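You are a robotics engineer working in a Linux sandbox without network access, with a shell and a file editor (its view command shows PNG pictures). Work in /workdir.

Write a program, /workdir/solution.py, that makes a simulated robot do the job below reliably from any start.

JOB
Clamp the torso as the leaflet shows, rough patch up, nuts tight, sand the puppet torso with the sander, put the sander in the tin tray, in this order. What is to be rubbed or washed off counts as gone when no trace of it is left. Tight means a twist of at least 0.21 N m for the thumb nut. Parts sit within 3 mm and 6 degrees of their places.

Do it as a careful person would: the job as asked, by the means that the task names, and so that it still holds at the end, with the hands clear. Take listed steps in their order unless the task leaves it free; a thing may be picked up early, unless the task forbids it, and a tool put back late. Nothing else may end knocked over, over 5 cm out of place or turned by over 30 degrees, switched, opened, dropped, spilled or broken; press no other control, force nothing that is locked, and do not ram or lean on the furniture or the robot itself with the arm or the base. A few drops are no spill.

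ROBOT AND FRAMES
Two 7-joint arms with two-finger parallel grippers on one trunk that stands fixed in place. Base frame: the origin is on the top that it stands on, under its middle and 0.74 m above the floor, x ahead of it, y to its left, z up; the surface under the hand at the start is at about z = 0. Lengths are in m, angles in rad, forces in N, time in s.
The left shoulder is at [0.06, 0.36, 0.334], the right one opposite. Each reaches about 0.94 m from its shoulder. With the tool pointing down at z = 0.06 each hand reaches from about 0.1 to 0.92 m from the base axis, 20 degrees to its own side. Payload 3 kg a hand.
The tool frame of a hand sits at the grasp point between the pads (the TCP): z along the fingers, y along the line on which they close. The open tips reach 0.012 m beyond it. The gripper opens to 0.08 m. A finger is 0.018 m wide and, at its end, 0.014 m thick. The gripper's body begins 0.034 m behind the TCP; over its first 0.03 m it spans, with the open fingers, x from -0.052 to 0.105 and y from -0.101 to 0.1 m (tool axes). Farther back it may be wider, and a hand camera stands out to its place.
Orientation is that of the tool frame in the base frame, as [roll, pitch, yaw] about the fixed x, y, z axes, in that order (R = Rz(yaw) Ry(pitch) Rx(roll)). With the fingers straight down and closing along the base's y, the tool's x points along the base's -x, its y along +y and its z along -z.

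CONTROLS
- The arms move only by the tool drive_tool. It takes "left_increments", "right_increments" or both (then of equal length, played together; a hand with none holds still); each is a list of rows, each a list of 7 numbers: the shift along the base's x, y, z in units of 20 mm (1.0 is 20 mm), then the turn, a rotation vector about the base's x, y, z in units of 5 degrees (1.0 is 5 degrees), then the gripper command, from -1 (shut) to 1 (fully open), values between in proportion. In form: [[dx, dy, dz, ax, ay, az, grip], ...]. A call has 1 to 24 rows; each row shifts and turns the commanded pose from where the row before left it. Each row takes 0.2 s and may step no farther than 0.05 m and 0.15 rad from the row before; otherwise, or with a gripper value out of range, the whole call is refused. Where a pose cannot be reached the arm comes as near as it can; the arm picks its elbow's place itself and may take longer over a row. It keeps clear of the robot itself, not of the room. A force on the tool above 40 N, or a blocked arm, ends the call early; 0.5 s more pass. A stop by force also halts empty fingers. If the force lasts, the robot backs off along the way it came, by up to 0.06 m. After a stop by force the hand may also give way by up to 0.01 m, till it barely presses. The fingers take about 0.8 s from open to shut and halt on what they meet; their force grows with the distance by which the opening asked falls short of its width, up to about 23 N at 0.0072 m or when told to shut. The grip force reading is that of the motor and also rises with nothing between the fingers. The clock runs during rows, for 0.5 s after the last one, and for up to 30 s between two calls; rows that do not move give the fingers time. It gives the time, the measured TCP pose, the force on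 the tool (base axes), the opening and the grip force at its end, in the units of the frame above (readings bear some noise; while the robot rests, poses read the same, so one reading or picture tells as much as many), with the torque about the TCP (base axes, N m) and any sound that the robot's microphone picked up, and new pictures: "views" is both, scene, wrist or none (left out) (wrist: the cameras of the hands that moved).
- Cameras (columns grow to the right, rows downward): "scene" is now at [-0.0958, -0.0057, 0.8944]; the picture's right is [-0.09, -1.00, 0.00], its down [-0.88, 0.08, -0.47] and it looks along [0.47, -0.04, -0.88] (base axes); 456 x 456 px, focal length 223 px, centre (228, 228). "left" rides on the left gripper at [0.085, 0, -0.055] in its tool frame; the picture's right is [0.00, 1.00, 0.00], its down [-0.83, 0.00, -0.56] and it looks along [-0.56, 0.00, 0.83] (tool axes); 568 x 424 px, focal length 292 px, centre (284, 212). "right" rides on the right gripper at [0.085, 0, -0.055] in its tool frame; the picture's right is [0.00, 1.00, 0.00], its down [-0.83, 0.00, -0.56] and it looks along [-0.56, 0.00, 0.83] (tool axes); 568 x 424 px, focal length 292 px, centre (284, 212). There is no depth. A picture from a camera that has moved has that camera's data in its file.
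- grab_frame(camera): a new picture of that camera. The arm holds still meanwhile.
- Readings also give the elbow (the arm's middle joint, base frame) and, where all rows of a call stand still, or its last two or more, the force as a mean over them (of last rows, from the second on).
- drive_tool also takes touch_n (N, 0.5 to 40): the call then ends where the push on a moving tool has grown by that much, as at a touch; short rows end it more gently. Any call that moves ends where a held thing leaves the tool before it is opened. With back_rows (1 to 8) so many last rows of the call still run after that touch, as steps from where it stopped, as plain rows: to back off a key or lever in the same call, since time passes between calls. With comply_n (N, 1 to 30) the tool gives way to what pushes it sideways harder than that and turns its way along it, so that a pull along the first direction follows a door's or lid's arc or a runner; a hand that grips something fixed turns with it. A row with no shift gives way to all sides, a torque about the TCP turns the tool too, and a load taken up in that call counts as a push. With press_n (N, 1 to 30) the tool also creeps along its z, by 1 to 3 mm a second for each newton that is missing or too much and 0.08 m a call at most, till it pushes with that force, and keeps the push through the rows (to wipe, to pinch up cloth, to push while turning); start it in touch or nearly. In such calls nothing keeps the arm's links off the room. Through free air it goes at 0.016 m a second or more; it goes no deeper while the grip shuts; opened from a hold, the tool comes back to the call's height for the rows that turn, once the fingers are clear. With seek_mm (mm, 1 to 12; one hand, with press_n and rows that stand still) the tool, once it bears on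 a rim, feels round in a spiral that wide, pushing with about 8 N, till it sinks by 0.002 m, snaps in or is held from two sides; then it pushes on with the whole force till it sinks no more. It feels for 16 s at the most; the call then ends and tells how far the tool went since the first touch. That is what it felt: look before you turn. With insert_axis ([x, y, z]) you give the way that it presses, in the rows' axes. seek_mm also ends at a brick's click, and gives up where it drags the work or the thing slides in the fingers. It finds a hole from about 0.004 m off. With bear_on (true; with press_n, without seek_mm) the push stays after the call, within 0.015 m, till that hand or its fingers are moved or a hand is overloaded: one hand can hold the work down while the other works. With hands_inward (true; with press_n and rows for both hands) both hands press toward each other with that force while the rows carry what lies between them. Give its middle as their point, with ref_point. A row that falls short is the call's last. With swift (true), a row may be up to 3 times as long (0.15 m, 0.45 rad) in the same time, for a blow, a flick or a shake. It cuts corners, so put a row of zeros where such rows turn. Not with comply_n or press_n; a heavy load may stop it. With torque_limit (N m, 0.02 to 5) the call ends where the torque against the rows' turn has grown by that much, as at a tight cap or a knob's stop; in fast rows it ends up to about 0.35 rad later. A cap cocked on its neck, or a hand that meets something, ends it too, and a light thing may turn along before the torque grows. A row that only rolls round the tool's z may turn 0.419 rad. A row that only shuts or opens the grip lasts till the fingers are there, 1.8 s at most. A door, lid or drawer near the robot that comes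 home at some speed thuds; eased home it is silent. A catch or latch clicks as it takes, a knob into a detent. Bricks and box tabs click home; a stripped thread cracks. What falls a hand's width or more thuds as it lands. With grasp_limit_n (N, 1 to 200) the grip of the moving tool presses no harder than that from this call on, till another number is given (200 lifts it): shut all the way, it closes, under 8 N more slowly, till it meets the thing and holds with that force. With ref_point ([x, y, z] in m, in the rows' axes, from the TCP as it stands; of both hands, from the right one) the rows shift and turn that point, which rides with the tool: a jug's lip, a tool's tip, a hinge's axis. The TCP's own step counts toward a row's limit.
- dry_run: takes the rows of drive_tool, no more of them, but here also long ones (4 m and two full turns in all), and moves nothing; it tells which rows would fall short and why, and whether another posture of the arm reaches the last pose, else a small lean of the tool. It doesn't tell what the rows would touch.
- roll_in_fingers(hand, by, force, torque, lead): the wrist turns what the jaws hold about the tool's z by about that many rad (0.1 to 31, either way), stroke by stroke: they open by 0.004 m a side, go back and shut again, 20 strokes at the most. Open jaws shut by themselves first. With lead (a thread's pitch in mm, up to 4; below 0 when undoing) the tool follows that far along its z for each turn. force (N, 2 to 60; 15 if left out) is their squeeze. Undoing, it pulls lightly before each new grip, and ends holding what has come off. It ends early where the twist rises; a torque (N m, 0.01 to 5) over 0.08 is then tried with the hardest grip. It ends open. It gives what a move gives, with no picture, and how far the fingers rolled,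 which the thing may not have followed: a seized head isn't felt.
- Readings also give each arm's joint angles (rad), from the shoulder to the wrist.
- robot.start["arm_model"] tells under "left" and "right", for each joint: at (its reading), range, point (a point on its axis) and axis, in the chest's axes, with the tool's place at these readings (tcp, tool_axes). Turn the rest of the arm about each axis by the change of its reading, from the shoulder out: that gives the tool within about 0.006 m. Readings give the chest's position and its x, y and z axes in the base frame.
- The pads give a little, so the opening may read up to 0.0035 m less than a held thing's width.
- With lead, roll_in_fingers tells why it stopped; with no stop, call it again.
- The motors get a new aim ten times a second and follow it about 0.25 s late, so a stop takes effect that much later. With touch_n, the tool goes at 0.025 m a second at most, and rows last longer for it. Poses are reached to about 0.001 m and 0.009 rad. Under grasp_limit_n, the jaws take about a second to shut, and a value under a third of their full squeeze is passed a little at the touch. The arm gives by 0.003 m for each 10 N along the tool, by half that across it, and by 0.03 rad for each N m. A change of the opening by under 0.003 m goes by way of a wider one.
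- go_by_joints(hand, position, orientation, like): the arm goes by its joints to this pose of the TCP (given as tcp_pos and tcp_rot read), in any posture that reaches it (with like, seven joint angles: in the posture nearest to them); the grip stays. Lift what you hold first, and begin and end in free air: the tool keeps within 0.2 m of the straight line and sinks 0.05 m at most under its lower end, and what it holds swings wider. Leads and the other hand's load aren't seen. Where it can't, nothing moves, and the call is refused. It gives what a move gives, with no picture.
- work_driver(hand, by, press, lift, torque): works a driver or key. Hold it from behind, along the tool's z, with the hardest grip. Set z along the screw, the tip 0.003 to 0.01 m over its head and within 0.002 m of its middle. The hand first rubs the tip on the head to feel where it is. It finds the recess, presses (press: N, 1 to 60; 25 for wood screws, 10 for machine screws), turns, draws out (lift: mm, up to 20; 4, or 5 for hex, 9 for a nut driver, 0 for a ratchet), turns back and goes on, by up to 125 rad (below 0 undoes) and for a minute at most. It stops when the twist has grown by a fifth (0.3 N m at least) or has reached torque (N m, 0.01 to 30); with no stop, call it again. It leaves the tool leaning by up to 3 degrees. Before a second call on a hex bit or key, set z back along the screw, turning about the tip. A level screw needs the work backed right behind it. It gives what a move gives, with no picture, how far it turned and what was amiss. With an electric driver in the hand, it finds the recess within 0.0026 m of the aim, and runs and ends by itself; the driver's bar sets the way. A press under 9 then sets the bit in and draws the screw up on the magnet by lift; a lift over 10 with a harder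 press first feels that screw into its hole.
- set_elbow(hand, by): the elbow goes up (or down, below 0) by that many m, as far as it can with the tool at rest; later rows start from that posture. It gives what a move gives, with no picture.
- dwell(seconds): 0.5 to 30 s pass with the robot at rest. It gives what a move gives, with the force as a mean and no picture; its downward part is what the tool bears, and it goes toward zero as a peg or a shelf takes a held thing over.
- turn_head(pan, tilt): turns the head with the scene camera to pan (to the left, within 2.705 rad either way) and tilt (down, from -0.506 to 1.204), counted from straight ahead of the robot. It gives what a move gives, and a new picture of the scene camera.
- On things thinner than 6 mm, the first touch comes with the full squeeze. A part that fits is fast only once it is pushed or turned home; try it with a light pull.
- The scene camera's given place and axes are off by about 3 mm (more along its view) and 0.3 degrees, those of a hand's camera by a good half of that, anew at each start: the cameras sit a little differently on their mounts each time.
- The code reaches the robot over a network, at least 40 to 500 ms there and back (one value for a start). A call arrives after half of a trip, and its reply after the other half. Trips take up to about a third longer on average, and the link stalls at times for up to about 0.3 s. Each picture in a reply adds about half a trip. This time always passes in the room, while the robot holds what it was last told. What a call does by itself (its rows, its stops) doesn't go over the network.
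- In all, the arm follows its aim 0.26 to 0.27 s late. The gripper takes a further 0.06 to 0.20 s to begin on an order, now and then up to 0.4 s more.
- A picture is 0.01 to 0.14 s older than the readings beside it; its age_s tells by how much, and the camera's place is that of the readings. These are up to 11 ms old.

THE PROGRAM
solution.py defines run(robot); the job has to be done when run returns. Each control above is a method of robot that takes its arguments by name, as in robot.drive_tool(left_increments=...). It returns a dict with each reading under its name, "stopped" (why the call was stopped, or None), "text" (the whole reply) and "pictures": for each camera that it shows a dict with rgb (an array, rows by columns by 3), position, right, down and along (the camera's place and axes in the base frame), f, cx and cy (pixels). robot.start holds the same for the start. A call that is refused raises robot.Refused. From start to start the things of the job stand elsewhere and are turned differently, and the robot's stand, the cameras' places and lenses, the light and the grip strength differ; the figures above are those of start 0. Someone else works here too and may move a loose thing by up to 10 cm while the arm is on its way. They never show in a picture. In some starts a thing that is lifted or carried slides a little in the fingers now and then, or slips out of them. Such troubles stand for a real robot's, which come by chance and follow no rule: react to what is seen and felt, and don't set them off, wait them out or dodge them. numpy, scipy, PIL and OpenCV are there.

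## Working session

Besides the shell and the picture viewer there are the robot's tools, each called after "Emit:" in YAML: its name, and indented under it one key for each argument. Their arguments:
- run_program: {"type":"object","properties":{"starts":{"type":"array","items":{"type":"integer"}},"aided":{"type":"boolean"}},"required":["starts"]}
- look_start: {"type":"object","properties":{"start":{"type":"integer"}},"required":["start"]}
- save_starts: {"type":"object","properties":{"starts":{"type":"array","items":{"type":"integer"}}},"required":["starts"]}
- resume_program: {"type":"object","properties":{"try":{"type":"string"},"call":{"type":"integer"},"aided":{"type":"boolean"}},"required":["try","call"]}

Start 0 reads:
time_s: 0.0
left_tcp_pos: [0.6009, 0.3443, 0.3773]
left_tcp_rot: [3.142, 0.0, -3.142]
left_force: [0.2, -0.1, 0.1]
left_ft_torque: [0.01, -0.03, 0.01]
left_finger_gap: 0.0802
left_gripper_force: 0.2
left_joint angles: [0.058, -0.051, -0.028, 2.011, -0.002, 1.182, 0.03]
left_elbow: [0.1269, 0.3559, 0.6535]
right_tcp_pos: [0.6375, -0.2796, 0.2919]
right_tcp_rot: [3.142, 0.0, 3.142]
right_force: [-0.4, -0.3, -0.5]
right_ft_torque: [-0.01, 0.0, 0.01]
right_finger_gap: 0.0803
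right_gripper_force: 0.2
right_joint angles: [0.084, 0.143, 0.056, 1.993, -0.009, 1.005, 0.145]
right_elbow: [0.1856, -0.3481, 0.636]
chest position: [0.0001, 0.0, 0.334]
chest axes: [[1.0, -0.0002, 0.0], [0.0002, 1.0, 0.0], [0.0, 0.0, 1.0]]
head pan, tilt: [-0.087, 1.08]
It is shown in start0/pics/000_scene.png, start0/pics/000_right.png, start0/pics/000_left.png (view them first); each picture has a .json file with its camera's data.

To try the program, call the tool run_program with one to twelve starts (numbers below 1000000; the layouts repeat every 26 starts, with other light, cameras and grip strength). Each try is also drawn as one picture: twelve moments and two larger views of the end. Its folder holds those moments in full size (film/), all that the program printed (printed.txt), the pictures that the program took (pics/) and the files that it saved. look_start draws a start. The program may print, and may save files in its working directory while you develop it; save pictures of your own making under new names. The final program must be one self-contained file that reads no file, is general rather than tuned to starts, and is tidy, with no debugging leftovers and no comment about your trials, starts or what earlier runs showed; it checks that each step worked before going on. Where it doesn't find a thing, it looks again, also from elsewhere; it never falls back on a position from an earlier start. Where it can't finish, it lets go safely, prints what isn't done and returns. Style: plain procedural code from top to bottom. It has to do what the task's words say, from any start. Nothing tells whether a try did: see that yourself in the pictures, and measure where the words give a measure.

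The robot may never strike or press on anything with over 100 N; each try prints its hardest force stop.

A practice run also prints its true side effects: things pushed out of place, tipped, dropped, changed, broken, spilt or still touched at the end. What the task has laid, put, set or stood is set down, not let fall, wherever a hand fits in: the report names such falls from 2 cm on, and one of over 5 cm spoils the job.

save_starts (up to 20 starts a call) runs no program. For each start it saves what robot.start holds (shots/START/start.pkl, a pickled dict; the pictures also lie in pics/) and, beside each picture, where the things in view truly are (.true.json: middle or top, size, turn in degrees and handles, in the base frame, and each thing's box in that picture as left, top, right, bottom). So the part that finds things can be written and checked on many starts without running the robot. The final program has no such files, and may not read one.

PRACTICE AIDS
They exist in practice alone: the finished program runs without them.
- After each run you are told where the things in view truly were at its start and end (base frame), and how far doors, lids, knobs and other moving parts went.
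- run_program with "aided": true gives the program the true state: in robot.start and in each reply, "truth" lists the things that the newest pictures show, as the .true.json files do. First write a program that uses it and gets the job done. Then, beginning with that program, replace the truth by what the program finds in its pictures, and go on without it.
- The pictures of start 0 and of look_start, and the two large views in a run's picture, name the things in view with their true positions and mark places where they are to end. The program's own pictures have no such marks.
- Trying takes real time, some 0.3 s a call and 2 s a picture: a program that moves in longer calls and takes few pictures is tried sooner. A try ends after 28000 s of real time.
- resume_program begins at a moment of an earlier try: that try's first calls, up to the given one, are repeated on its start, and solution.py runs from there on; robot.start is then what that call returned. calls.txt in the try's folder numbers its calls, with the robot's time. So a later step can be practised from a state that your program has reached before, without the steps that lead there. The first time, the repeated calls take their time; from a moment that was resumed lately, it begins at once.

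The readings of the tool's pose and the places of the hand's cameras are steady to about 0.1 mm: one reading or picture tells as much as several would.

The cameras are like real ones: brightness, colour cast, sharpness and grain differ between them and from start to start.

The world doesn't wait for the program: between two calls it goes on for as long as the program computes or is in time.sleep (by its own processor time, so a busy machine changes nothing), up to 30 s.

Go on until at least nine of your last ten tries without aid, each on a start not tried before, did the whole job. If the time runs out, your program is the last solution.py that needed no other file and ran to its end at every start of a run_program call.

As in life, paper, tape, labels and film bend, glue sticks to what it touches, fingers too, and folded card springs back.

```bash
cd /workdir; ls -laR . | head -50; cat start0/pics/*.json; nproc; free -g; python3 -c "import numpy, scipy, cv2, PIL; print(numpy.__version__, scipy.__version__, cv2.__version__)"
```

```text
.:
total 16
drwxr-xr-x  4 agent agent 4096 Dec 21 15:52 .
drwxr-xr-x 22 root  root  4096 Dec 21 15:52 ..
drwxr-xr-x  2 agent agent 4096 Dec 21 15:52 pics
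drwxr-xr-x  3 agent agent 4096 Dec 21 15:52 start0

./pics:
total 8
drwxr-xr-x 2 agent agent 4096 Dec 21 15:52 .
drwxr-xr-x 4 agent agent 4096 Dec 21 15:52 ..

./start0:
total 12
drwxr-xr-x 3 agent agent 4096 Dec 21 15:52 .
drwxr-xr-x 4 agent agent 4096 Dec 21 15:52 ..
drwxr-xr-x 2 agent agent 4096 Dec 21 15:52 pics

./start0/pics:
total 832
drwxr-xr-x 2 agent agent   4096 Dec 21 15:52 .
drwxr-xr-x 3 agent agent   4096 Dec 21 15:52 ..
-rw-r--r-- 1 agent agent    196 Jan  1  1970 000_left.json
-rw-r--r-- 1 agent agent 250769 Jan  1  1970 000_left.png
-rw-r--r-- 1 agent agent    196 Jan  1  1970 000_right.json
-rw-r--r-- 1 agent agent 275011 Jan  1  1970 000_right.png
-rw-r--r-- 1 agent agent    201 Jan  1  1970 000_scene.json
-rw-r--r-- 1 agent agent 297659 Jan  1  1970 000_scene.png
{"position": [0.5151, 0.3448, 0.4321], "right": [0.0012, 1.0, 0.0006], "down": [0.8276, -0.0014, 0.5613], "along": [0.5613, -0.0001, -0.8276], "f": 292.5, "cx": 284.0, "cy": 212.0, "age_s": 0.023}{"position": [0.5531, -0.2802, 0.3468], "right": [0.001, 1.0, 0.0005], "down": [0.8277, -0.0011, 0.5611], "along": [0.5611, -0.0001, -0.8277], "f": 292.5, "cx": 284.0, "cy": 212.0, "age_s": 0.032}{"position": [-0.0958, -0.0057, 0.8944], "right": [-0.0882, -0.9961, 0.0], "down": [-0.8783, 0.0777, -0.4717], "along": [0.4699, -0.0416, -0.8817], "f": 222.8, "cx": 228.0, "cy": 228.0, "age_s": 0.047}2
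               total        used        free      shared  buff/cache   available
Mem:               3           0           3           0           0           3
Swap:              0           0           0
2.3.5 1.16.1 4.12.0
```

View /workdir/start0/pics/000_scene.png

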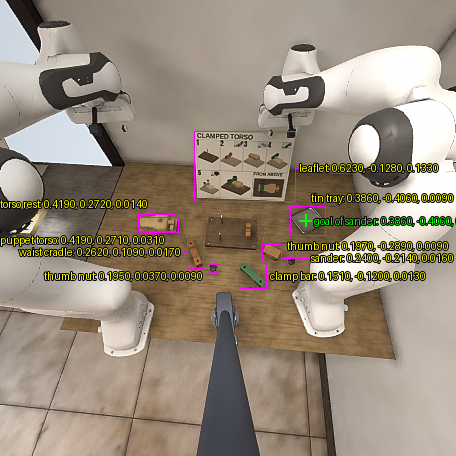

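View /workdir/start0/pics/000_right.png

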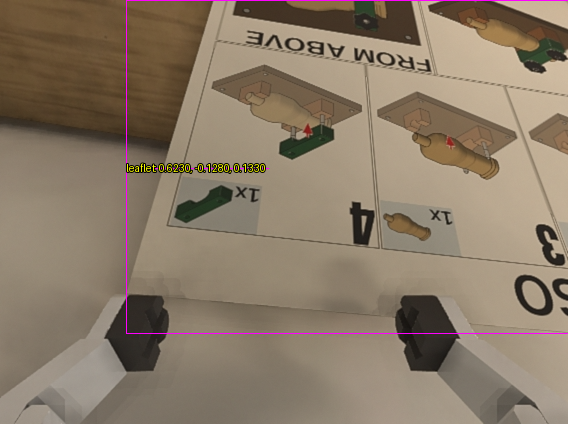

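View /workdir/start0/pics/000_left.png

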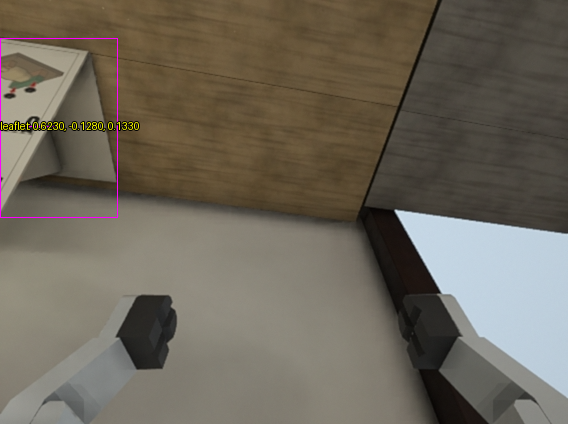

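Emit:
save_starts:
  starts: [0,1,2,3,4,5,6,7,8,9,10,11,12]

```text
shots/0: start.pkl, pics/000_scene.true.json, pics/000_right.true.json, pics/000_left.true.json
shots/1: start.pkl, pics/000_scene.true.json, pics/000_right.true.json, pics/000_left.true.json
shots/2: start.pkl, pics/000_scene.true.json, pics/000_right.true.json, pics/000_left.true.json
shots/3: start.pkl, pics/000_scene.true.json, pics/000_right.true.json, pics/000_left.true.json
shots/4: start.pkl, pics/000_scene.true.json, pics/000_right.true.json, pics/000_left.true.json
shots/5: start.pkl, pics/000_scene.true.json, pics/000_right.true.json, pics/000_left.true.json
shots/6: start.pkl, pics/000_scene.true.json, pics/000_right.true.json, pics/000_left.true.json
shots/7: start.pkl, pics/000_scene.true.json, pics/000_right.true.json, pics/000_left.true.json
shots/8: start.pkl, pics/000_scene.true.json, pics/000_right.true.json, pics/000_left.true.json
shots/9: start.pkl, pics/000_scene.true.json, pics/000_right.true.json, pics/000_left.true.json
shots/10: start.pkl, pics/000_scene.true.json, pics/000_right.true.json, pics/000_left.true.json
shots/11: start.pkl, pics/000_scene.true.json, pics/000_right.true.json, pics/000_left.true.json
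shots/12: start.pkl, pics/000_scene.true.json, pics/000_right.true.json, pics/000_left.true.json
```

Emit:
look_start:
  start: 1

```text
time_s: 0.0
left_tcp_pos: [0.5615, -0.0535, 0.3376]
left_tcp_rot: [-3.141, 0.0, -3.142]
left_force: [-0.5, 0.5, 0.2]
left_ft_torque: [-0.01, 0.02, -0.03]
left_finger_gap: 0.0803
left_gripper_force: 0.1
left_joint angles: [0.586, 0.312, 0.119, 1.641, -0.038, 1.192, 0.714]
left_elbow: [0.2006, 0.2522, 0.6071]
right_tcp_pos: [0.4648, -0.4541, 0.353]
right_tcp_rot: [3.141, 0.0, -3.141]
right_force: [0.1, -0.5, -0.9]
right_ft_torque: [0.02, -0.02, 0.0]
right_finger_gap: 0.0802
right_gripper_force: 0.1
right_joint angles: [-0.23, -0.419, 0.002, 2.45, 0.0, 1.112, -0.23]
right_elbow: [0.0082, -0.3504, 0.66]
chest position: [-0.0001, -0.0, 0.3341]
chest axes: [[1.0, 0.0004, 0.0], [-0.0004, 1.0, 0.0], [0.0, 0.0, 1.0]]
head pan, tilt: [-0.3, 1.159]
pictures: runs/002_start1/pics/000_scene.png, runs/002_start1/pics/000_right.png, runs/002_start1/pics/000_left.png
```

```bash
cd /workdir; ls -R shots/0 runs; cat shots/0/pics/000_scene.true.json; echo; python3 -c "
import pickle
d=pickle.load(open('shots/0/start.pkl','rb'))
for k,v in d.items():
    if k=='pictures':
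        for c,p in v.items(): print(c,{a:(b if a!='rgb' else b.shape) for a,b in p.items()})
    else: print(k,':',v)
"
```

```text
runs:
002_start1

runs/002_start1:
pics

runs/002_start1/pics:
000_left.json
000_left.png
000_right.json
000_right.png
000_scene.json
000_scene.png

shots/0:
pics
start.pkl

shots/0/pics:
000_left.json
000_left.png
000_left.true.json
000_right.json
000_right.png
000_right.true.json
000_scene.json
000_scene.png
000_scene.true.json
{"time_s": 0.0, "things": [{"name": "waist cradle", "centre": [0.262, 0.109, 0.017], "size": [0.026, 0.116, 0.034], "yaw": -71.0, "tilt": 0, "foot_top_z": [0.0, 0.034], "box": [187, 239, 203, 268]}, {"name": "puppet torso", "centre": [0.419, 0.271, 0.031], "size": [0.156, 0.078, 0.047], "yaw": -96.0, "tilt": 1, "foot_top_z": [0.006, 0.056], "box": [138, 214, 175, 231]}, {"name": "clamp bar", "centre": [0.151, -0.12, 0.013], "size": [0.026, 0.116, 0.026], "yaw": 132.0, "tilt": 0, "foot_top_z": [0.0, 0.026], "box": [239, 263, 266, 288]}, {"name": "thumb nut", "centre": [0.195, 0.037, 0.009], "size": [0.032, 0.032, 0.017], "yaw": -43.0, "tilt": 0, "foot_top_z": [0.0, 0.017], "box": [209, 264, 217, 272]}, {"name": "thumb nut", "centre": [0.197, -0.289, 0.009], "size": [0.032, 0.032, 0.017], "yaw": 11.0, "tilt": 0, "foot_top_z": [0.0, 0.017], "box": [287, 257, 295, 265]}, {"name": "sander", "centre": [0.24, -0.214, 0.016], "size": [0.042, 0.07, 0.032], "yaw": 145.0, "tilt": 0, "foot_top_z": [0.0, 0.032], "box": [262, 244, 281, 261]}, {"name": "jig tray", "top": [0.386, -0.406, 0.004], "size": [0.119, 0.104], "yaw": -67.0}, {"name": "leaflet", "centre": [0.623, -0.128, 0.133], "size": [0.42, 0.193, 0.265], "yaw": -98.0, "tilt": 0, "foot_top_z": [0.0, 0.265], "box": [194, 131, 295, 201]}, {"name": "tin tray", "centre": [0.386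, -0.406, 0.009], "size": [0.125, 0.11, 0.018], "yaw": -67.0, "tilt": 0, "foot_top_z": [0.0, 0.018], "box": [290, 206, 325, 235]}, {"name": "torso rest", "centre": [0.419, 0.272, 0.014], "size": [0.166, 0.064, 0.027], "yaw": -96.0, "tilt": 0, "foot_top_z": [0.0, 0.027], "box": [139, 217, 178, 232]}]}
stopped : None
text : time_s: 0.0
left_tcp_pos: [0.6009, 0.3443, 0.3773]
left_tcp_rot: [3.142, 0.0, -3.142]
left_force: [0.2, -0.1, 0.1]
left_ft_torque: [0.01, -0.03, 0.01]
left_finger_gap: 0.0802
left_gripper_force: 0.2
left_joint angles: [0.058, -0.051, -0.028, 2.011, -0.002, 1.182, 0.03]
left_elbow: [0.1269, 0.3559, 0.6535]
right_tcp_pos: [0.6375, -0.2796, 0.2919]
right_tcp_rot: [3.142, 0.0, 3.142]
right_force: [-0.4, -0.3, -0.5]
right_ft_torque: [-0.01, 0.0, 0.01]
right_finger_gap: 0.0803
right_gripper_force: 0.2
right_joint angles: [0.084, 0.143, 0.056, 1.993, -0.009, 1.005, 0.145]
right_elbow: [0.1856, -0.3481, 0.636]
chest position: [0.0001, 0.0, 0.334]
chest axes: [[1.0, -0.0002, 0.0], [0.0002, 1.0, 0.0], [0.0, 0.0, 1.0]]
head pan, tilt: [-0.087, 1.08]
time_s : 0.0
left_tcp_pos : [0.6009, 0.3443, 0.3773]
left_tcp_rot : [3.142, 0.0, -3.142]
left_force : [0.2, -0.1, 0.1]
left_ft_torque : [0.01, -0.03, 0.01]
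left_finger_gap : 0.0802
left_gripper_force : 0.2
left_joint angles : [0.058, -0.051, -0.028, 2.011, -0.002, 1.182, 0.03]
left_elbow : [0.1269, 0.3559, 0.6535]
right_tcp_pos : [0.6375, -0.2796, 0.2919]
right_tcp_rot : [3.142, 0.0, 3.142]
right_force : [-0.4, -0.3, -0.5]
right_ft_torque : [-0.01, 0.0, 0.01]
right_finger_gap : 0.0803
right_gripper_force : 0.2
right_joint angles : [0.084, 0.143, 0.056, 1.993, -0.009, 1.005, 0.145]
right_elbow : [0.1856, -0.3481, 0.636]
chest position : [0.0001, 0.0, 0.334]
chest axes : [[1.0, -0.0002, 0.0], [0.0002, 1.0, 0.0], [0.0, 0.0, 1.0]]
head pan, tilt : [-0.087, 1.08]
scene {'position': array([-0.0958, -0.0057,  0.8944]), 'right': array([-0.0882, -0.9961,  0.    ]), 'down': array([-0.8783,  0.0777, -0.4717]), 'along': array([ 0.4699, -0.0416, -0.8817]), 'f': 222.8, 'cx': 228.0, 'cy': 228.0, 'age_s': 0.047, 'rgb': (456, 456, 3)}
right {'position': array([ 0.5531, -0.2802,  0.3468]), 'right': array([1.e-03, 1.e+00, 5.e-04]), 'down': array([ 0.8277, -0.0011,  0.5611]), 'along': array([ 5.611e-01, -1.000e-04, -8.277e-01]), 'f': 292.5, 'cx': 284.0, 'cy': 212.0, 'age_s': 0.032, 'rgb': (424, 568, 3)}
left {'position': array([0.5151, 0.3448, 0.4321]), 'right': array([1.2e-03, 1.0e+00, 6.0e-04]), 'down': array([ 0.8276, -0.0014,  0.5613]), 'along': array([ 5.613e-01, -1.000e-04, -8.276e-01]), 'f': 292.5, 'cx': 284.0, 'cy': 212.0, 'age_s': 0.023, 'rgb': (424, 568, 3)}
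arm_model : {'left': {'at': [0.05794, -0.05009, -0.02862, 2.01027, -0.00157, 1.18141, 0.02967], 'range': [[-2.86234, 2.86234], [-1.72788, 1.72788], [-2.86234, 2.86234], [0.10472, 3.03687], [-2.86234, 2.86234], [-0.57596, 3.12414], [-3.64774, 2.07694]], 'point': [[0.06, 0.36, 0.0], [0.06, 0.36, 0.0], [0.0442, 0.3609, 0.3156], [0.1266, 0.3585, 0.3198], [0.513, 0.3471, 0.2503], [0.513, 0.3471, 0.2503], [0.6009, 0.3445, 0.1433]], 'axis': [[0.0, 0.0, -1.0], [0.0579, 0.9983, 0.0], [0.05, -0.0029, -0.9987], [0.0293, 0.9996, -0.0014], [-0.9247, 0.0276, 0.3796], [0.0299, 0.9996, 0.0], [0.0, 0.0, 1.0]], 'slides': [False, False, False, False, False, False, False], 'tcp': [0.6009, 0.3445, 0.0433], 'tool_axes': [[-1.0, 0.0002, 0.0], [0.0002, 1.0, 0.0], [0.0, 0.0, -1.0]]}, 'right': {'at': [0.08412, 0.14312, 0.0562, 1.99317, -0.00942, 1.00548, 0.14486], 'range': [[-2.86234, 2.86234], [-1.72788, 1.72788], [-2.86234, 2.86234], [0.10472, 3.03687], [-2.86234, 2.86234], [-0.57596, 3.12414], [-3.64774, 2.07694]], 'point': [[0.06, -0.36, 0.0], [0.06, -0.36, 0.0], [0.1049, -0.3562, 0.3128], [0.1857, -0.3448, 0.3011], [0.5505, -0.2924, 0.165], [0.5505, -0.2924, 0.165], [0.6375, -0.2797, 0.058]], 'axis': [[0.0, 0.0, 1.0], [-0.084, 0.9965, 0.0], [0.1421, 0.012, 0.9898], [-0.1392, 0.9902, 0.008], [0.8356, 0.1218, -0.5356], [-0.1442, 0.9895, 0.0], [0.0, 0.0, -1.0]], 'slides': [False, False, False, False, False, False, False], 'tcp': [0.6375, -0.2797, -0.042], 'tool_axes': [[-1.0, 0.0002, 0.0], [0.0002, 1.0, 0.0], [0.0, 0.0, -1.0]]}}
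```

View /workdir/runs/002_start1/pics/000_scene.png

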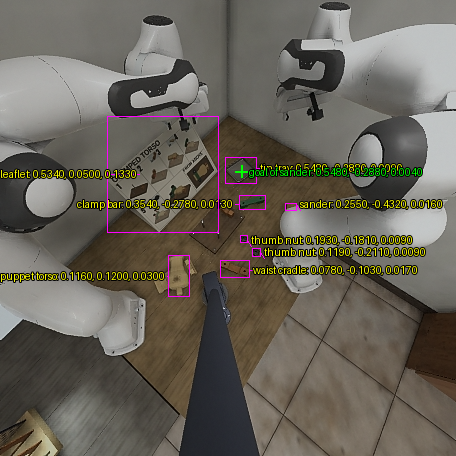

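Emit:
save_starts:
  starts: [13,14,15,16,17,18,19,20,21,22,23,24,25]

```text
shots/13: start.pkl, pics/000_scene.true.json, pics/000_right.true.json, pics/000_left.true.json
shots/14: start.pkl, pics/000_scene.true.json, pics/000_right.true.json, pics/000_left.true.json
shots/15: start.pkl, pics/000_scene.true.json, pics/000_right.true.json, pics/000_left.true.json
shots/16: start.pkl, pics/000_scene.true.json, pics/000_right.true.json, pics/000_left.true.json
shots/17: start.pkl, pics/000_scene.true.json, pics/000_right.true.json, pics/000_left.true.json
shots/18: start.pkl, pics/000_scene.true.json, pics/000_right.true.json, pics/000_left.true.json
shots/19: start.pkl, pics/000_scene.true.json, pics/000_right.true.json, pics/000_left.true.json
shots/20: start.pkl, pics/000_scene.true.json, pics/000_right.true.json, pics/000_left.true.json
shots/21: start.pkl, pics/000_scene.true.json, pics/000_right.true.json, pics/000_left.true.json
shots/22: start.pkl, pics/000_scene.true.json, pics/000_right.true.json, pics/000_left.true.json
shots/23: start.pkl, pics/000_scene.true.json, pics/000_right.true.json, pics/000_left.true.json
shots/24: start.pkl, pics/000_scene.true.json, pics/000_right.true.json, pics/000_left.true.json
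shots/25: start.pkl, pics/000_scene.true.json, pics/000_right.true.json, pics/000_left.true.json
```

```bash
cd /workdir; mkdir -p v; cat > montage.py <<'E'
import pickle, numpy as np, cv2, json
from PIL import Image
ims=[]
for s in range(26):
    d=pickle.load(open(f'shots/{s}/start.pkl','rb'))
    im=d['pictures']['scene']['rgb'].copy()
    cv2.putText(im,str(s),(5,25),0,0.9,(255,0,0),2)
    ims.append(im)
    t=json.load(open(f'shots/{s}/pics/000_scene.true.json'))['things']
    print(s, d['left_tcp_pos'],d['right_tcp_pos'],d['head pan, tilt'],np.round(d['pictures']['scene']['position'],3), d['pictures']['scene']['f'],d['pictures']['left']['f'],d['pictures']['right']['f'])
    for x in t:
        if x['name']!='jig tray': print('    ',x['name'],x.get('centre'),x['size'],x['yaw'],x.get('tilt'))
for k in range(3):
    sub=ims[k*9:(k+1)*9]
    while len(sub)<9: sub.append(np.zeros_like(ims[0]))
    Image.fromarray(np.vstack([np.hstack(sub[i*3:i*3+3]) for i in range(3)])).save(f'v/m{k}.png')
E
python3 montage.py
```

```text
0 [0.6009, 0.3443, 0.3773] [0.6375, -0.2796, 0.2919] [-0.087, 1.08] [-0.096 -0.006  0.894] 222.8 292.5 292.5
     waist cradle [0.262, 0.109, 0.017] [0.026, 0.116, 0.034] -71.0 0
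     puppet torso [0.419, 0.271, 0.031] [0.156, 0.078, 0.047] -96.0 1
     clamp bar [0.151, -0.12, 0.013] [0.026, 0.116, 0.026] 132.0 0
     thumb nut [0.195, 0.037, 0.009] [0.032, 0.032, 0.017] -43.0 0
     thumb nut [0.197, -0.289, 0.009] [0.032, 0.032, 0.017] 11.0 0
     sander [0.24, -0.214, 0.016] [0.042, 0.07, 0.032] 145.0 0
     leaflet [0.623, -0.128, 0.133] [0.42, 0.193, 0.265] -98.0 0
     tin tray [0.386, -0.406, 0.009] [0.125, 0.11, 0.018] -67.0 0
     torso rest [0.419, 0.272, 0.014] [0.166, 0.064, 0.027] -96.0 0
1 [0.5615, -0.0535, 0.3376] [0.4648, -0.4541, 0.353] [-0.3, 1.159] [-0.104 -0.017  0.89 ] 213.5 292.5 292.5
     waist cradle [0.078, -0.103, 0.017] [0.026, 0.116, 0.034] 142.0 0
     puppet torso [0.116, 0.12, 0.03] [0.156, 0.078, 0.047] 175.0 9
     clamp bar [0.354, -0.278, 0.013] [0.026, 0.116, 0.026] 0.0 0
     thumb nut [0.193, -0.181, 0.009] [0.032, 0.032, 0.017] 114.0 0
     thumb nut [0.119, -0.211, 0.009] [0.032, 0.032, 0.017] 118.0 0
     sander [0.255, -0.432, 0.016] [0.042, 0.07, 0.032] -114.0 0
     leaflet [0.534, 0.05, 0.133] [0.42, 0.193, 0.265] -54.0 0
     tin tray [0.548, -0.288, 0.009] [0.125, 0.11, 0.018] -68.0 0
2 [0.4572, 0.1622, 0.2807] [0.504, -0.2422, 0.3049] [0.068, 1.1] [-0.097  0.004  0.893] 234.9 292.5 292.5
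     waist cradle [0.129, -0.072, 0.017] [0.026, 0.116, 0.034] 161.0 0
     puppet torso [0.239, 0.307, 0.025] [0.156, 0.078, 0.047] 125.0 13
     clamp bar [0.296, -0.303, 0.013] [0.026, 0.116, 0.026] -118.0 0
     thumb nut [0.291, -0.382, 0.009] [0.032, 0.032, 0.017] 22.0 0
     thumb nut [0.389, -0.209, 0.009] [0.032, 0.032, 0.017] 91.0 0
     sander [0.484, -0.16, 0.016] [0.042, 0.07, 0.032] 51.0 0
     leaflet [0.534, 0.05, 0.133] [0.42, 0.193, 0.265] -54.0 0
     tin tray [0.465, -0.307, 0.009] [0.125, 0.11, 0.018] -87.0 0
     torso rest [0.211, 0.214, 0.014] [0.166, 0.064, 0.027] -71.0 0
3 [0.5209, 0.3215, 0.3647] [0.4841, -0.183, 0.3487] [-0.066, 1.155] [-0.101 -0.004  0.89 ] 182.4 292.5 292.5
     waist cradle [0.183, 0.121, 0.017] [0.026, 0.116, 0.034] 30.0 0
     puppet torso [0.342, 0.308, 0.023] [0.156, 0.078, 0.047] -79.0 4
     clamp bar [0.108, -0.203, 0.013] [0.026, 0.116, 0.026] -123.0 0
     sander [0.342, -0.258, 0.016] [0.042, 0.07, 0.032] -27.0 0
     leaflet [0.554, -0.13, 0.133] [0.42, 0.193, 0.265] -99.0 0
     torso rest [0.435, 0.186, 0.014] [0.166, 0.064, 0.027] -99.0 0
4 [0.556, 0.0647, 0.3541] [0.4831, -0.3559, 0.3859] [-0.059, 1.136] [-0.1   -0.004  0.891] 205.3 292.5 292.5
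     waist cradle [0.137, -0.094, 0.017] [0.026, 0.116, 0.034] -141.0 0
     puppet torso [0.216, 0.236, 0.031] [0.156, 0.078, 0.047] -71.0 1
     clamp bar [0.211, -0.272, 0.013] [0.026, 0.116, 0.026] -120.0 0
     thumb nut [0.373, -0.284, 0.009] [0.032, 0.032, 0.017] 135.0 0
     thumb nut [0.254, -0.391, 0.009] [0.032, 0.032, 0.017] -85.0 0
     sander [0.511, -0.198, 0.016] [0.042, 0.07, 0.032] 59.0 0
     leaflet [0.534, 0.05, 0.133] [0.42, 0.193, 0.265] -54.0 0
     tin tray [0.504, -0.415, 0.009] [0.125, 0.11, 0.018] -130.0 0
5 [0.5583, 0.0577, 0.2916] [0.4664, -0.4313, 0.3422] [-0.18, 1.114] [-0.099 -0.011  0.892] 226.8 292.5 292.5
     waist cradle [0.122, -0.087, 0.017] [0.026, 0.116, 0.034] -64.0 0
     puppet torso [0.244, 0.175, 0.031] [0.156, 0.078, 0.047] -84.0 1
     clamp bar [0.263, -0.304, 0.013] [0.026, 0.116, 0.026] 91.0 0
     thumb nut [0.412, -0.301, 0.009] [0.032, 0.032, 0.017] -46.0 0
     thumb nut [0.405, -0.384, 0.009] [0.032, 0.032, 0.017] 166.0 0
     sander [0.21, -0.214, 0.016] [0.042, 0.07, 0.032] 126.0 0
     leaflet [0.584, 0.05, 0.133] [0.42, 0.193, 0.265] -54.0 0
     tin tray [0.616, -0.335, 0.009] [0.125, 0.11, 0.018] -79.0 0
     torso rest [0.244, 0.176, 0.014] [0.166, 0.064, 0.027] -84.0 0
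6 [0.6281, 0.3058, 0.2893] [0.5155, -0.1988, 0.3198] [-0.082, 1.134] [-0.1   -0.005  0.891] 223.8 292.5 292.5
     waist cradle [0.173, 0.091, 0.017] [0.026, 0.116, 0.034] 169.0 0
     puppet torso [0.429, 0.239, 0.03] [0.156, 0.078, 0.047] 121.0 9
     clamp bar [0.187, -0.198, 0.013] [0.026, 0.116, 0.026] -113.0 0
     thumb nut [0.209, -0.001, 0.009] [0.032, 0.032, 0.017] 131.0 0
     thumb nut [0.252, -0.149, 0.009] [0.032, 0.032, 0.017] -67.0 0
     sander [0.368, -0.204, 0.016] [0.042, 0.07, 0.032] 2.0 0
     leaflet [0.625, -0.059, 0.133] [0.42, 0.193, 0.265] -99.0 0
     torso rest [0.439, 0.248, 0.014] [0.166, 0.064, 0.027] -131.0 0
     tin tray [0.44, -0.345, 0.009] [0.125, 0.11, 0.018] -120.0 0
7 [0.5567, 0.0581, 0.2816] [0.3569, -0.3734, 0.3532] [-0.122, 1.117] [-0.099 -0.008  0.892] 224.2 292.5 292.5
     waist cradle [0.142, -0.086, 0.017] [0.026, 0.116, 0.034] 8.0 0
     puppet torso [0.114, 0.169, 0.031] [0.156, 0.078, 0.047] -90.0 1
     clamp bar [0.259, -0.434, 0.013] [0.026, 0.116, 0.026] 16.0 0
     thumb nut [0.226, -0.213, 0.009] [0.032, 0.032, 0.017] -137.0 0
     thumb nut [0.242, -0.278, 0.009] [0.032, 0.032, 0.017] -27.0 0
     sander [0.411, -0.255, 0.016] [0.042, 0.07, 0.032] -67.0 0
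     leaflet [0.539, 0.044, 0.133] [0.42, 0.193, 0.265] -53.0 0
     tin tray [0.486, -0.397, 0.009] [0.125, 0.11, 0.018] -23.0 0
8 [0.5753, 0.039, 0.3047] [0.4534, -0.3932, 0.317] [-0.29, 1.03] [-0.095 -0.019  0.898] 221.9 292.5 292.5
     waist cradle [0.268, 0.01, 0.017] [0.026, 0.116, 0.034] 152.0 0
     puppet torso [0.574, 0.123, 0.024] [0.156, 0.078, 0.047] 112.0 10
     clamp bar [0.245, -0.368, 0.013] [0.026, 0.116, 0.026] -40.0 0
     thumb nut [0.277, -0.091, 0.009] [0.032, 0.032, 0.017] 108.0 0
     sander [0.34, -0.429, 0.016] [0.042, 0.07, 0.032] -20.0 0
     torso rest [0.519, 0.047, 0.014] [0.166, 0.064, 0.027] -84.0 0
     leaflet [0.625, -0.272, 0.133] [0.42, 0.193, 0.265] -99.0 0
     tin tray [0.41, -0.57, 0.009] [0.125, 0.11, 0.018] -86.0 0
9 [0.6377, 0.2198, 0.2795] [0.5538, -0.3177, 0.3481] [-0.056, 1.11] [-0.098 -0.004  0.892] 206.1 292.5 292.5
     waist cradle [0.384, 0.132, 0.017] [0.026, 0.116, 0.034] 45.0 0
     puppet torso [0.504, 0.254, 0.032] [0.156, 0.078, 0.047] -91.0 1
     clamp bar [0.292, -0.247, 0.013] [0.026, 0.116, 0.026] 57.0 0
     thumb nut [0.13, -0.081, 0.009] [0.032, 0.032, 0.017] -151.0 0
     thumb nut [0.226, -0.376, 0.009] [0.032, 0.032, 0.017] 154.0 0
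     sander [0.431, -0.257, 0.016] [0.042, 0.07, 0.032] -29.0 0
     torso rest [0.517, 0.235, 0.014] [0.166, 0.064, 0.027] -81.0 0
     leaflet [0.625, -0.13, 0.133] [0.42, 0.193, 0.265] -99.0 0
     tin tray [0.421, -0.409, 0.009] [0.125, 0.11, 0.018] -138.0 0
10 [0.4491, 0.333, 0.3385] [0.5627, -0.0809, 0.3157] [0.033, 1.075] [-0.095  0.002  0.895] 218.4 292.5 292.5
     waist cradle [0.205, 0.12, 0.017] [0.026, 0.116, 0.034] 55.0 0
     puppet torso [0.481, 0.306, 0.031] [0.156, 0.078, 0.047] -92.0 1
     clamp bar [0.16, -0.215, 0.013] [0.026, 0.116, 0.026] -8.0 0
     thumb nut [0.236, -0.104, 0.009] [0.032, 0.032, 0.017] 134.0 0
     thumb nut [0.179, 0.025, 0.009] [0.032, 0.032, 0.017] -7.0 0
     sander [0.403, -0.19, 0.016] [0.042, 0.07, 0.032] 1.0 0
     leaflet [0.625, -0.06, 0.133] [0.42, 0.193, 0.265] -99.0 0
     torso rest [0.481, 0.307, 0.014] [0.166, 0.064, 0.027] -92.0 0
11 [0.5423, 0.4241, 0.3421] [0.6485, -0.1258, 0.3808] [-0.051, 1.068] [-0.095 -0.003  0.895] 174.9 292.5 292.5
     waist cradle [0.199, 0.041, 0.017] [0.026, 0.116, 0.034] -6.0 0
     puppet torso [0.477, 0.324, 0.024] [0.156, 0.078, 0.047] 132.0 1
     clamp bar [0.319, -0.18, 0.013] [0.026, 0.116, 0.026] 120.0 0
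     thumb nut [0.104, -0.143, 0.009] [0.032, 0.032, 0.017] 83.0 0
     sander [0.444, -0.182, 0.016] [0.042, 0.07, 0.032] 2.0 0
     leaflet [0.625, -0.06, 0.133] [0.42, 0.193, 0.265] -99.0 0
     torso rest [0.534, 0.28, 0.014] [0.166, 0.064, 0.027] -115.0 0
12 [0.4511, 0.1785, 0.3812] [0.5139, -0.272, 0.2973] [-0.185, 1.107] [-0.098 -0.012  0.893] 187.3 292.5 292.5
     waist cradle [0.193, 0.025, 0.017] [0.026, 0.116, 0.034] -51.0 0
     puppet torso [0.202, 0.238, 0.032] [0.156, 0.078, 0.047] 5.0 2
     clamp bar [0.383, -0.278, 0.013] [0.026, 0.116, 0.026] -2.0 0
     thumb nut [0.213, -0.281, 0.009] [0.032, 0.032, 0.017] 176.0 0
     sander [0.472, -0.15, 0.016] [0.042, 0.07, 0.032] 36.0 0
     tin tray [0.582, -0.295, 0.009] [0.125, 0.11, 0.018] -80.0 0
     leaflet [0.534, 0.05, 0.133] [0.42, 0.193, 0.265] -54.0 0
     torso rest [0.212, 0.22, 0.014] [0.166, 0.064, 0.027] -28.0 0
13 [0.5255, 0.138, 0.3118] [0.5837, -0.2192, 0.3235] [-0.264, 0.946] [-0.09  -0.019  0.904] 175.5 292.5 292.5
     waist cradle [0.3, 0.072, 0.017] [0.026, 0.116, 0.034] 162.0 0
     puppet torso [0.459, 0.263, 0.029] [0.156, 0.078, 0.047] 119.0 12
     clamp bar [0.281, -0.345, 0.013] [0.026, 0.116, 0.026] -87.0 0
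     thumb nut [0.222, -0.065, 0.009] [0.032, 0.032, 0.017] -40.0 0
     thumb nut [0.173, -0.234, 0.009] [0.032, 0.032, 0.017] -40.0 0
     sander [0.411, -0.363, 0.016] [0.042, 0.07, 0.032] -28.0 0
     leaflet [0.625, -0.201, 0.133] [0.42, 0.193, 0.265] -99.0 0
     torso rest [0.477, 0.175, 0.014] [0.166, 0.064, 0.027] -95.0 0
14 [0.4992, 0.3612, 0.2804] [0.5169, -0.1681, 0.3036] [0.065, 1.201] [-0.104  0.004  0.887] 172.7 292.5 292.5
     waist cradle [0.137, 0.099, 0.017] [0.026, 0.116, 0.034] -143.0 0
     puppet torso [0.502, 0.31, 0.026] [0.156, 0.078, 0.047] 70.0 13
     clamp bar [0.108, -0.142, 0.013] [0.026, 0.116, 0.026] -168.0 0
     thumb nut [0.004, -0.192, 0.009] [0.032, 0.032, 0.017] 140.0 0
     sander [0.248, -0.205, 0.016] [0.042, 0.07, 0.032] 176.0 0
     leaflet [0.554, -0.059, 0.133] [0.42, 0.193, 0.265] -99.0 0
     torso rest [0.434, 0.257, 0.014] [0.166, 0.064, 0.027] -99.0 0
     tin tray [0.321, -0.371, 0.009] [0.125, 0.11, 0.018] -87.0 0
15 [0.515, 0.4311, 0.2804] [0.661, -0.1351, 0.3049] [0.063, 1.033] [-0.093  0.004  0.898] 227.7 292.5 292.5
     waist cradle [0.16, 0.083, 0.017] [0.026, 0.116, 0.034] 107.0 0
     puppet torso [0.59, 0.379, 0.025] [0.156, 0.078, 0.047] -22.0 13
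     clamp bar [0.188, -0.262, 0.013] [0.026, 0.116, 0.026] 150.0 0
     thumb nut [0.179, -0.011, 0.009] [0.032, 0.032, 0.017] 30.0 0
     thumb nut [0.216, -0.086, 0.009] [0.032, 0.032, 0.017] 143.0 0
     sander [0.438, -0.212, 0.016] [0.042, 0.07, 0.032] 12.0 0
     leaflet [0.625, -0.059, 0.133] [0.42, 0.193, 0.265] -99.0 0
     torso rest [0.521, 0.303, 0.014] [0.166, 0.064, 0.027] -126.0 0
16 [0.5495, 0.1066, 0.2847] [0.4418, -0.3568, 0.3062] [-0.344, 1.131] [-0.103 -0.02   0.891] 228.9 292.5 292.5
     waist cradle [0.319, 0.099, 0.017] [0.026, 0.116, 0.034] 62.0 0
     puppet torso [0.475, 0.139, 0.031] [0.156, 0.078, 0.047] -100.0 1
     clamp bar [0.203, -0.103, 0.013] [0.026, 0.116, 0.026] 31.0 0
     thumb nut [0.336, -0.288, 0.009] [0.032, 0.032, 0.017] 65.0 0
     thumb nut [0.224, -0.315, 0.009] [0.032, 0.032, 0.017] 84.0 0
     sander [0.43, -0.357, 0.016] [0.042, 0.07, 0.032] 6.0 0
     torso rest [0.475, 0.14, 0.014] [0.166, 0.064, 0.027] -100.0 0
     leaflet [0.625, -0.201, 0.133] [0.42, 0.193, 0.265] -99.0 0
     tin tray [0.266, -0.48, 0.009] [0.125, 0.11, 0.018] -16.0 0
17 [0.474, 0.1028, 0.2859] [0.5692, -0.3161, 0.3188] [-0.148, 1.136] [-0.1   -0.009  0.891] 188.4 292.5 292.5
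     waist cradle [0.129, -0.006, 0.017] [0.026, 0.116, 0.034] 105.0 0
     puppet torso [0.219, 0.233, 0.024] [0.156, 0.078, 0.047] 89.0 1
     clamp bar [0.365, -0.292, 0.013] [0.026, 0.116, 0.026] 157.0 0
     thumb nut [0.541, -0.306, 0.009] [0.032, 0.032, 0.017] -107.0 0
     thumb nut [0.282, -0.259, 0.009] [0.032, 0.032, 0.017] -33.0 0
     sander [0.461, -0.242, 0.016] [0.042, 0.07, 0.032] 86.0 0
     leaflet [0.533, 0.047, 0.133] [0.42, 0.193, 0.265] -52.0 0
     tin tray [0.512, -0.412, 0.009] [0.125, 0.11, 0.018] 100.0 0
     torso rest [0.173, 0.187, 0.014] [0.166, 0.064, 0.027] -63.0 0
18 [0.5148, 0.1354, 0.2997] [0.4658, -0.2789, 0.3004] [-0.213, 1.066] [-0.096 -0.014  0.895] 235.5 292.5 292.5
     waist cradle [0.321, 0.089, 0.017] [0.026, 0.116, 0.034] -67.0 0
     puppet torso [0.612, 0.21, 0.024] [0.156, 0.078, 0.047] -53.0 7
     clamp bar [0.166, -0.128, 0.013] [0.026, 0.116, 0.026] -147.0 0
     thumb nut [0.347, -0.351, 0.009] [0.032, 0.032, 0.017] -165.0 0
     thumb nut [0.306, -0.298, 0.009] [0.032, 0.032, 0.017] -101.0 0
     sander [0.217, -0.249, 0.016] [0.042, 0.07, 0.032] -149.0 0
     leaflet [0.625, -0.201, 0.133] [0.42, 0.193, 0.265] -99.0 0
     torso rest [0.542, 0.144, 0.014] [0.166, 0.064, 0.027] -96.0 0
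     tin tray [0.418, -0.465, 0.009] [0.125, 0.11, 0.018] -104.0 0
19 [0.6015, 0.2632, 0.3658] [0.5404, -0.2097, 0.3724] [-0.005, 1.026] [-0.092 -0.     0.898] 211.6 292.5 292.5
     waist cradle [0.174, 0.051, 0.017] [0.026, 0.116, 0.034] 98.0 0
     puppet torso [0.336, 0.295, 0.023] [0.156, 0.078, 0.047] -139.0 4
     clamp bar [0.195, -0.287, 0.013] [0.026, 0.116, 0.026] -160.0 0
     thumb nut [0.113, -0.109, 0.009] [0.032, 0.032, 0.017] 119.0 0
     thumb nut [0.315, -0.311, 0.009] [0.032, 0.032, 0.017] -72.0 0
     sander [0.277, -0.163, 0.016] [0.042, 0.07, 0.032] -118.0 0
     leaflet [0.625, -0.06, 0.133] [0.42, 0.193, 0.265] -99.0 0
     torso rest [0.506, 0.257, 0.014] [0.166, 0.064, 0.027] -99.0 0
     tin tray [0.436, -0.357, 0.009] [0.125, 0.11, 0.018] -121.0 0
20 [0.4588, 0.1579, 0.3104] [0.4786, -0.3114, 0.3242] [-0.168, 1.004] [-0.092 -0.012  0.9  ] 222.3 292.5 292.5
     waist cradle [0.142, 0.007, 0.017] [0.026, 0.116, 0.034] -48.0 0
     puppet torso [0.233, 0.226, 0.031] [0.156, 0.078, 0.047] -83.0 1
     clamp bar [0.397, -0.282, 0.013] [0.026, 0.116, 0.026] -177.0 0
     thumb nut [0.357, -0.424, 0.009] [0.032, 0.032, 0.017] -134.0 0
     thumb nut [0.346, -0.36, 0.009] [0.032, 0.032, 0.017] 6.0 0
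     sander [0.153, -0.144, 0.016] [0.042, 0.07, 0.032] 5.0 0
     leaflet [0.534, 0.05, 0.133] [0.42, 0.193, 0.265] -54.0 0
     tin tray [0.571, -0.305, 0.009] [0.125, 0.11, 0.018] -75.0 0
     torso rest [0.233, 0.226, 0.014] [0.166, 0.064, 0.027] -83.0 0
21 [0.6014, 0.3367, 0.3744] [0.6513, -0.25, 0.2902] [-0.108, 1.11] [-0.098 -0.007  0.892] 175.6 292.5 292.5
     waist cradle [0.204, 0.076, 0.017] [0.026, 0.116, 0.034] -29.0 0
     puppet torso [0.385, 0.282, 0.023] [0.156, 0.078, 0.047] -138.0 4
     clamp bar [0.203, -0.284, 0.013] [0.026, 0.116, 0.026] 20.0 0
     sander [0.142, -0.126, 0.016] [0.042, 0.07, 0.032] 42.0 0
     leaflet [0.623, -0.119, 0.133] [0.42, 0.193, 0.265] -97.0 0
     tin tray [0.48, -0.429, 0.009] [0.125, 0.11, 0.018] -79.0 0
     torso rest [0.506, 0.186, 0.014] [0.166, 0.064, 0.027] -99.0 0
22 [0.5024, 0.4621, 0.3774] [0.5938, -0.0945, 0.2926] [-0.012, 1.079] [-0.095 -0.001  0.895] 181.5 292.5 292.5
     waist cradle [0.168, 0.057, 0.017] [0.026, 0.116, 0.034] 157.0 0
     puppet torso [0.418, 0.409, 0.028] [0.156, 0.078, 0.047] 90.0 7
     clamp bar [0.341, -0.187, 0.013] [0.026, 0.116, 0.026] -103.0 0
     thumb nut [0.129, -0.155, 0.009] [0.032, 0.032, 0.017] -24.0 0
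     thumb nut [0.258, -0.221, 0.009] [0.032, 0.032, 0.017] -15.0 0
     sander [0.193, -0.059, 0.016] [0.042, 0.07, 0.032] 95.0 0
     leaflet [0.62, -0.066, 0.133] [0.42, 0.193, 0.265] -97.0 0
     torso rest [0.467, 0.325, 0.014] [0.166, 0.064, 0.027] -78.0 0
     tin tray [0.412, -0.377, 0.009] [0.125, 0.11, 0.018] -71.0 0
23 [0.4611, 0.1506, 0.3783] [0.5639, -0.3867, 0.3467] [-0.12, 1.126] [-0.099 -0.007  0.892] 201.4 292.5 292.5
     waist cradle [0.155, 0.06, 0.017] [0.026, 0.116, 0.034] 126.0 0
     puppet torso [0.158, 0.177, 0.028] [0.156, 0.078, 0.047] 17.0 9
     clamp bar [0.285, -0.311, 0.013] [0.026, 0.116, 0.026] -42.0 0
     thumb nut [0.375, -0.251, 0.009] [0.032, 0.032, 0.017] 122.0 0
     thumb nut [0.347, -0.435, 0.009] [0.032, 0.032, 0.017] -36.0 0
     sander [0.158, -0.175, 0.016] [0.042, 0.07, 0.032] -80.0 0
     leaflet [0.551, 0.029, 0.133] [0.42, 0.193, 0.265] -55.0 0
     tin tray [0.598, -0.297, 0.009] [0.125, 0.11, 0.018] -31.0 0
24 [0.4846, 0.025, 0.3333] [0.4429, -0.4461, 0.3744] [-0.201, 1.145] [-0.101 -0.012  0.89 ] 212.5 292.5 292.5
     waist cradle [0.145, -0.117, 0.017] [0.026, 0.116, 0.034] 16.0 0
     puppet torso [0.06, 0.172, 0.023] [0.156, 0.078, 0.047] -177.0 4
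     clamp bar [0.434, -0.332, 0.013] [0.026, 0.116, 0.026] 123.0 0
     thumb nut [0.319, -0.266, 0.009] [0.032, 0.032, 0.017] -37.0 0
     thumb nut [0.426, -0.247, 0.009] [0.032, 0.032, 0.017] -79.0 0
     sander [0.223, -0.284, 0.016] [0.042, 0.07, 0.032] 28.0 0
     leaflet [0.534, 0.05, 0.133] [0.42, 0.193, 0.265] -54.0 0
     tin tray [0.598, -0.333, 0.009] [0.125, 0.11, 0.018] -34.0 0
     torso rest [0.226, 0.189, 0.014] [0.166, 0.064, 0.027] -54.0 0
25 [0.4855, -0.0053, 0.3228] [0.4337, -0.3862, 0.3272] [-0.295, 1.176] [-0.105 -0.017  0.888] 181.3 292.5 292.5
     waist cradle [0.084, -0.126, 0.017] [0.026, 0.116, 0.034] -138.0 0
     puppet torso [0.074, 0.166, 0.023] [0.156, 0.078, 0.047] -65.0 4
     clamp bar [0.337, -0.483, 0.013] [0.026, 0.116, 0.026] 53.0 0
     thumb nut [0.328, -0.248, 0.009] [0.032, 0.032, 0.017] 113.0 0
     sander [0.407, -0.242, 0.016] [0.042, 0.07, 0.032] 31.0 0
     leaflet [0.534, 0.05, 0.133] [0.42, 0.193, 0.265] -54.0 0
     tin tray [0.549, -0.39, 0.009] [0.125, 0.11, 0.018] -70.0 0
     torso rest [0.226, 0.189, 0.014] [0.166, 0.064, 0.027] -54.0 0
```

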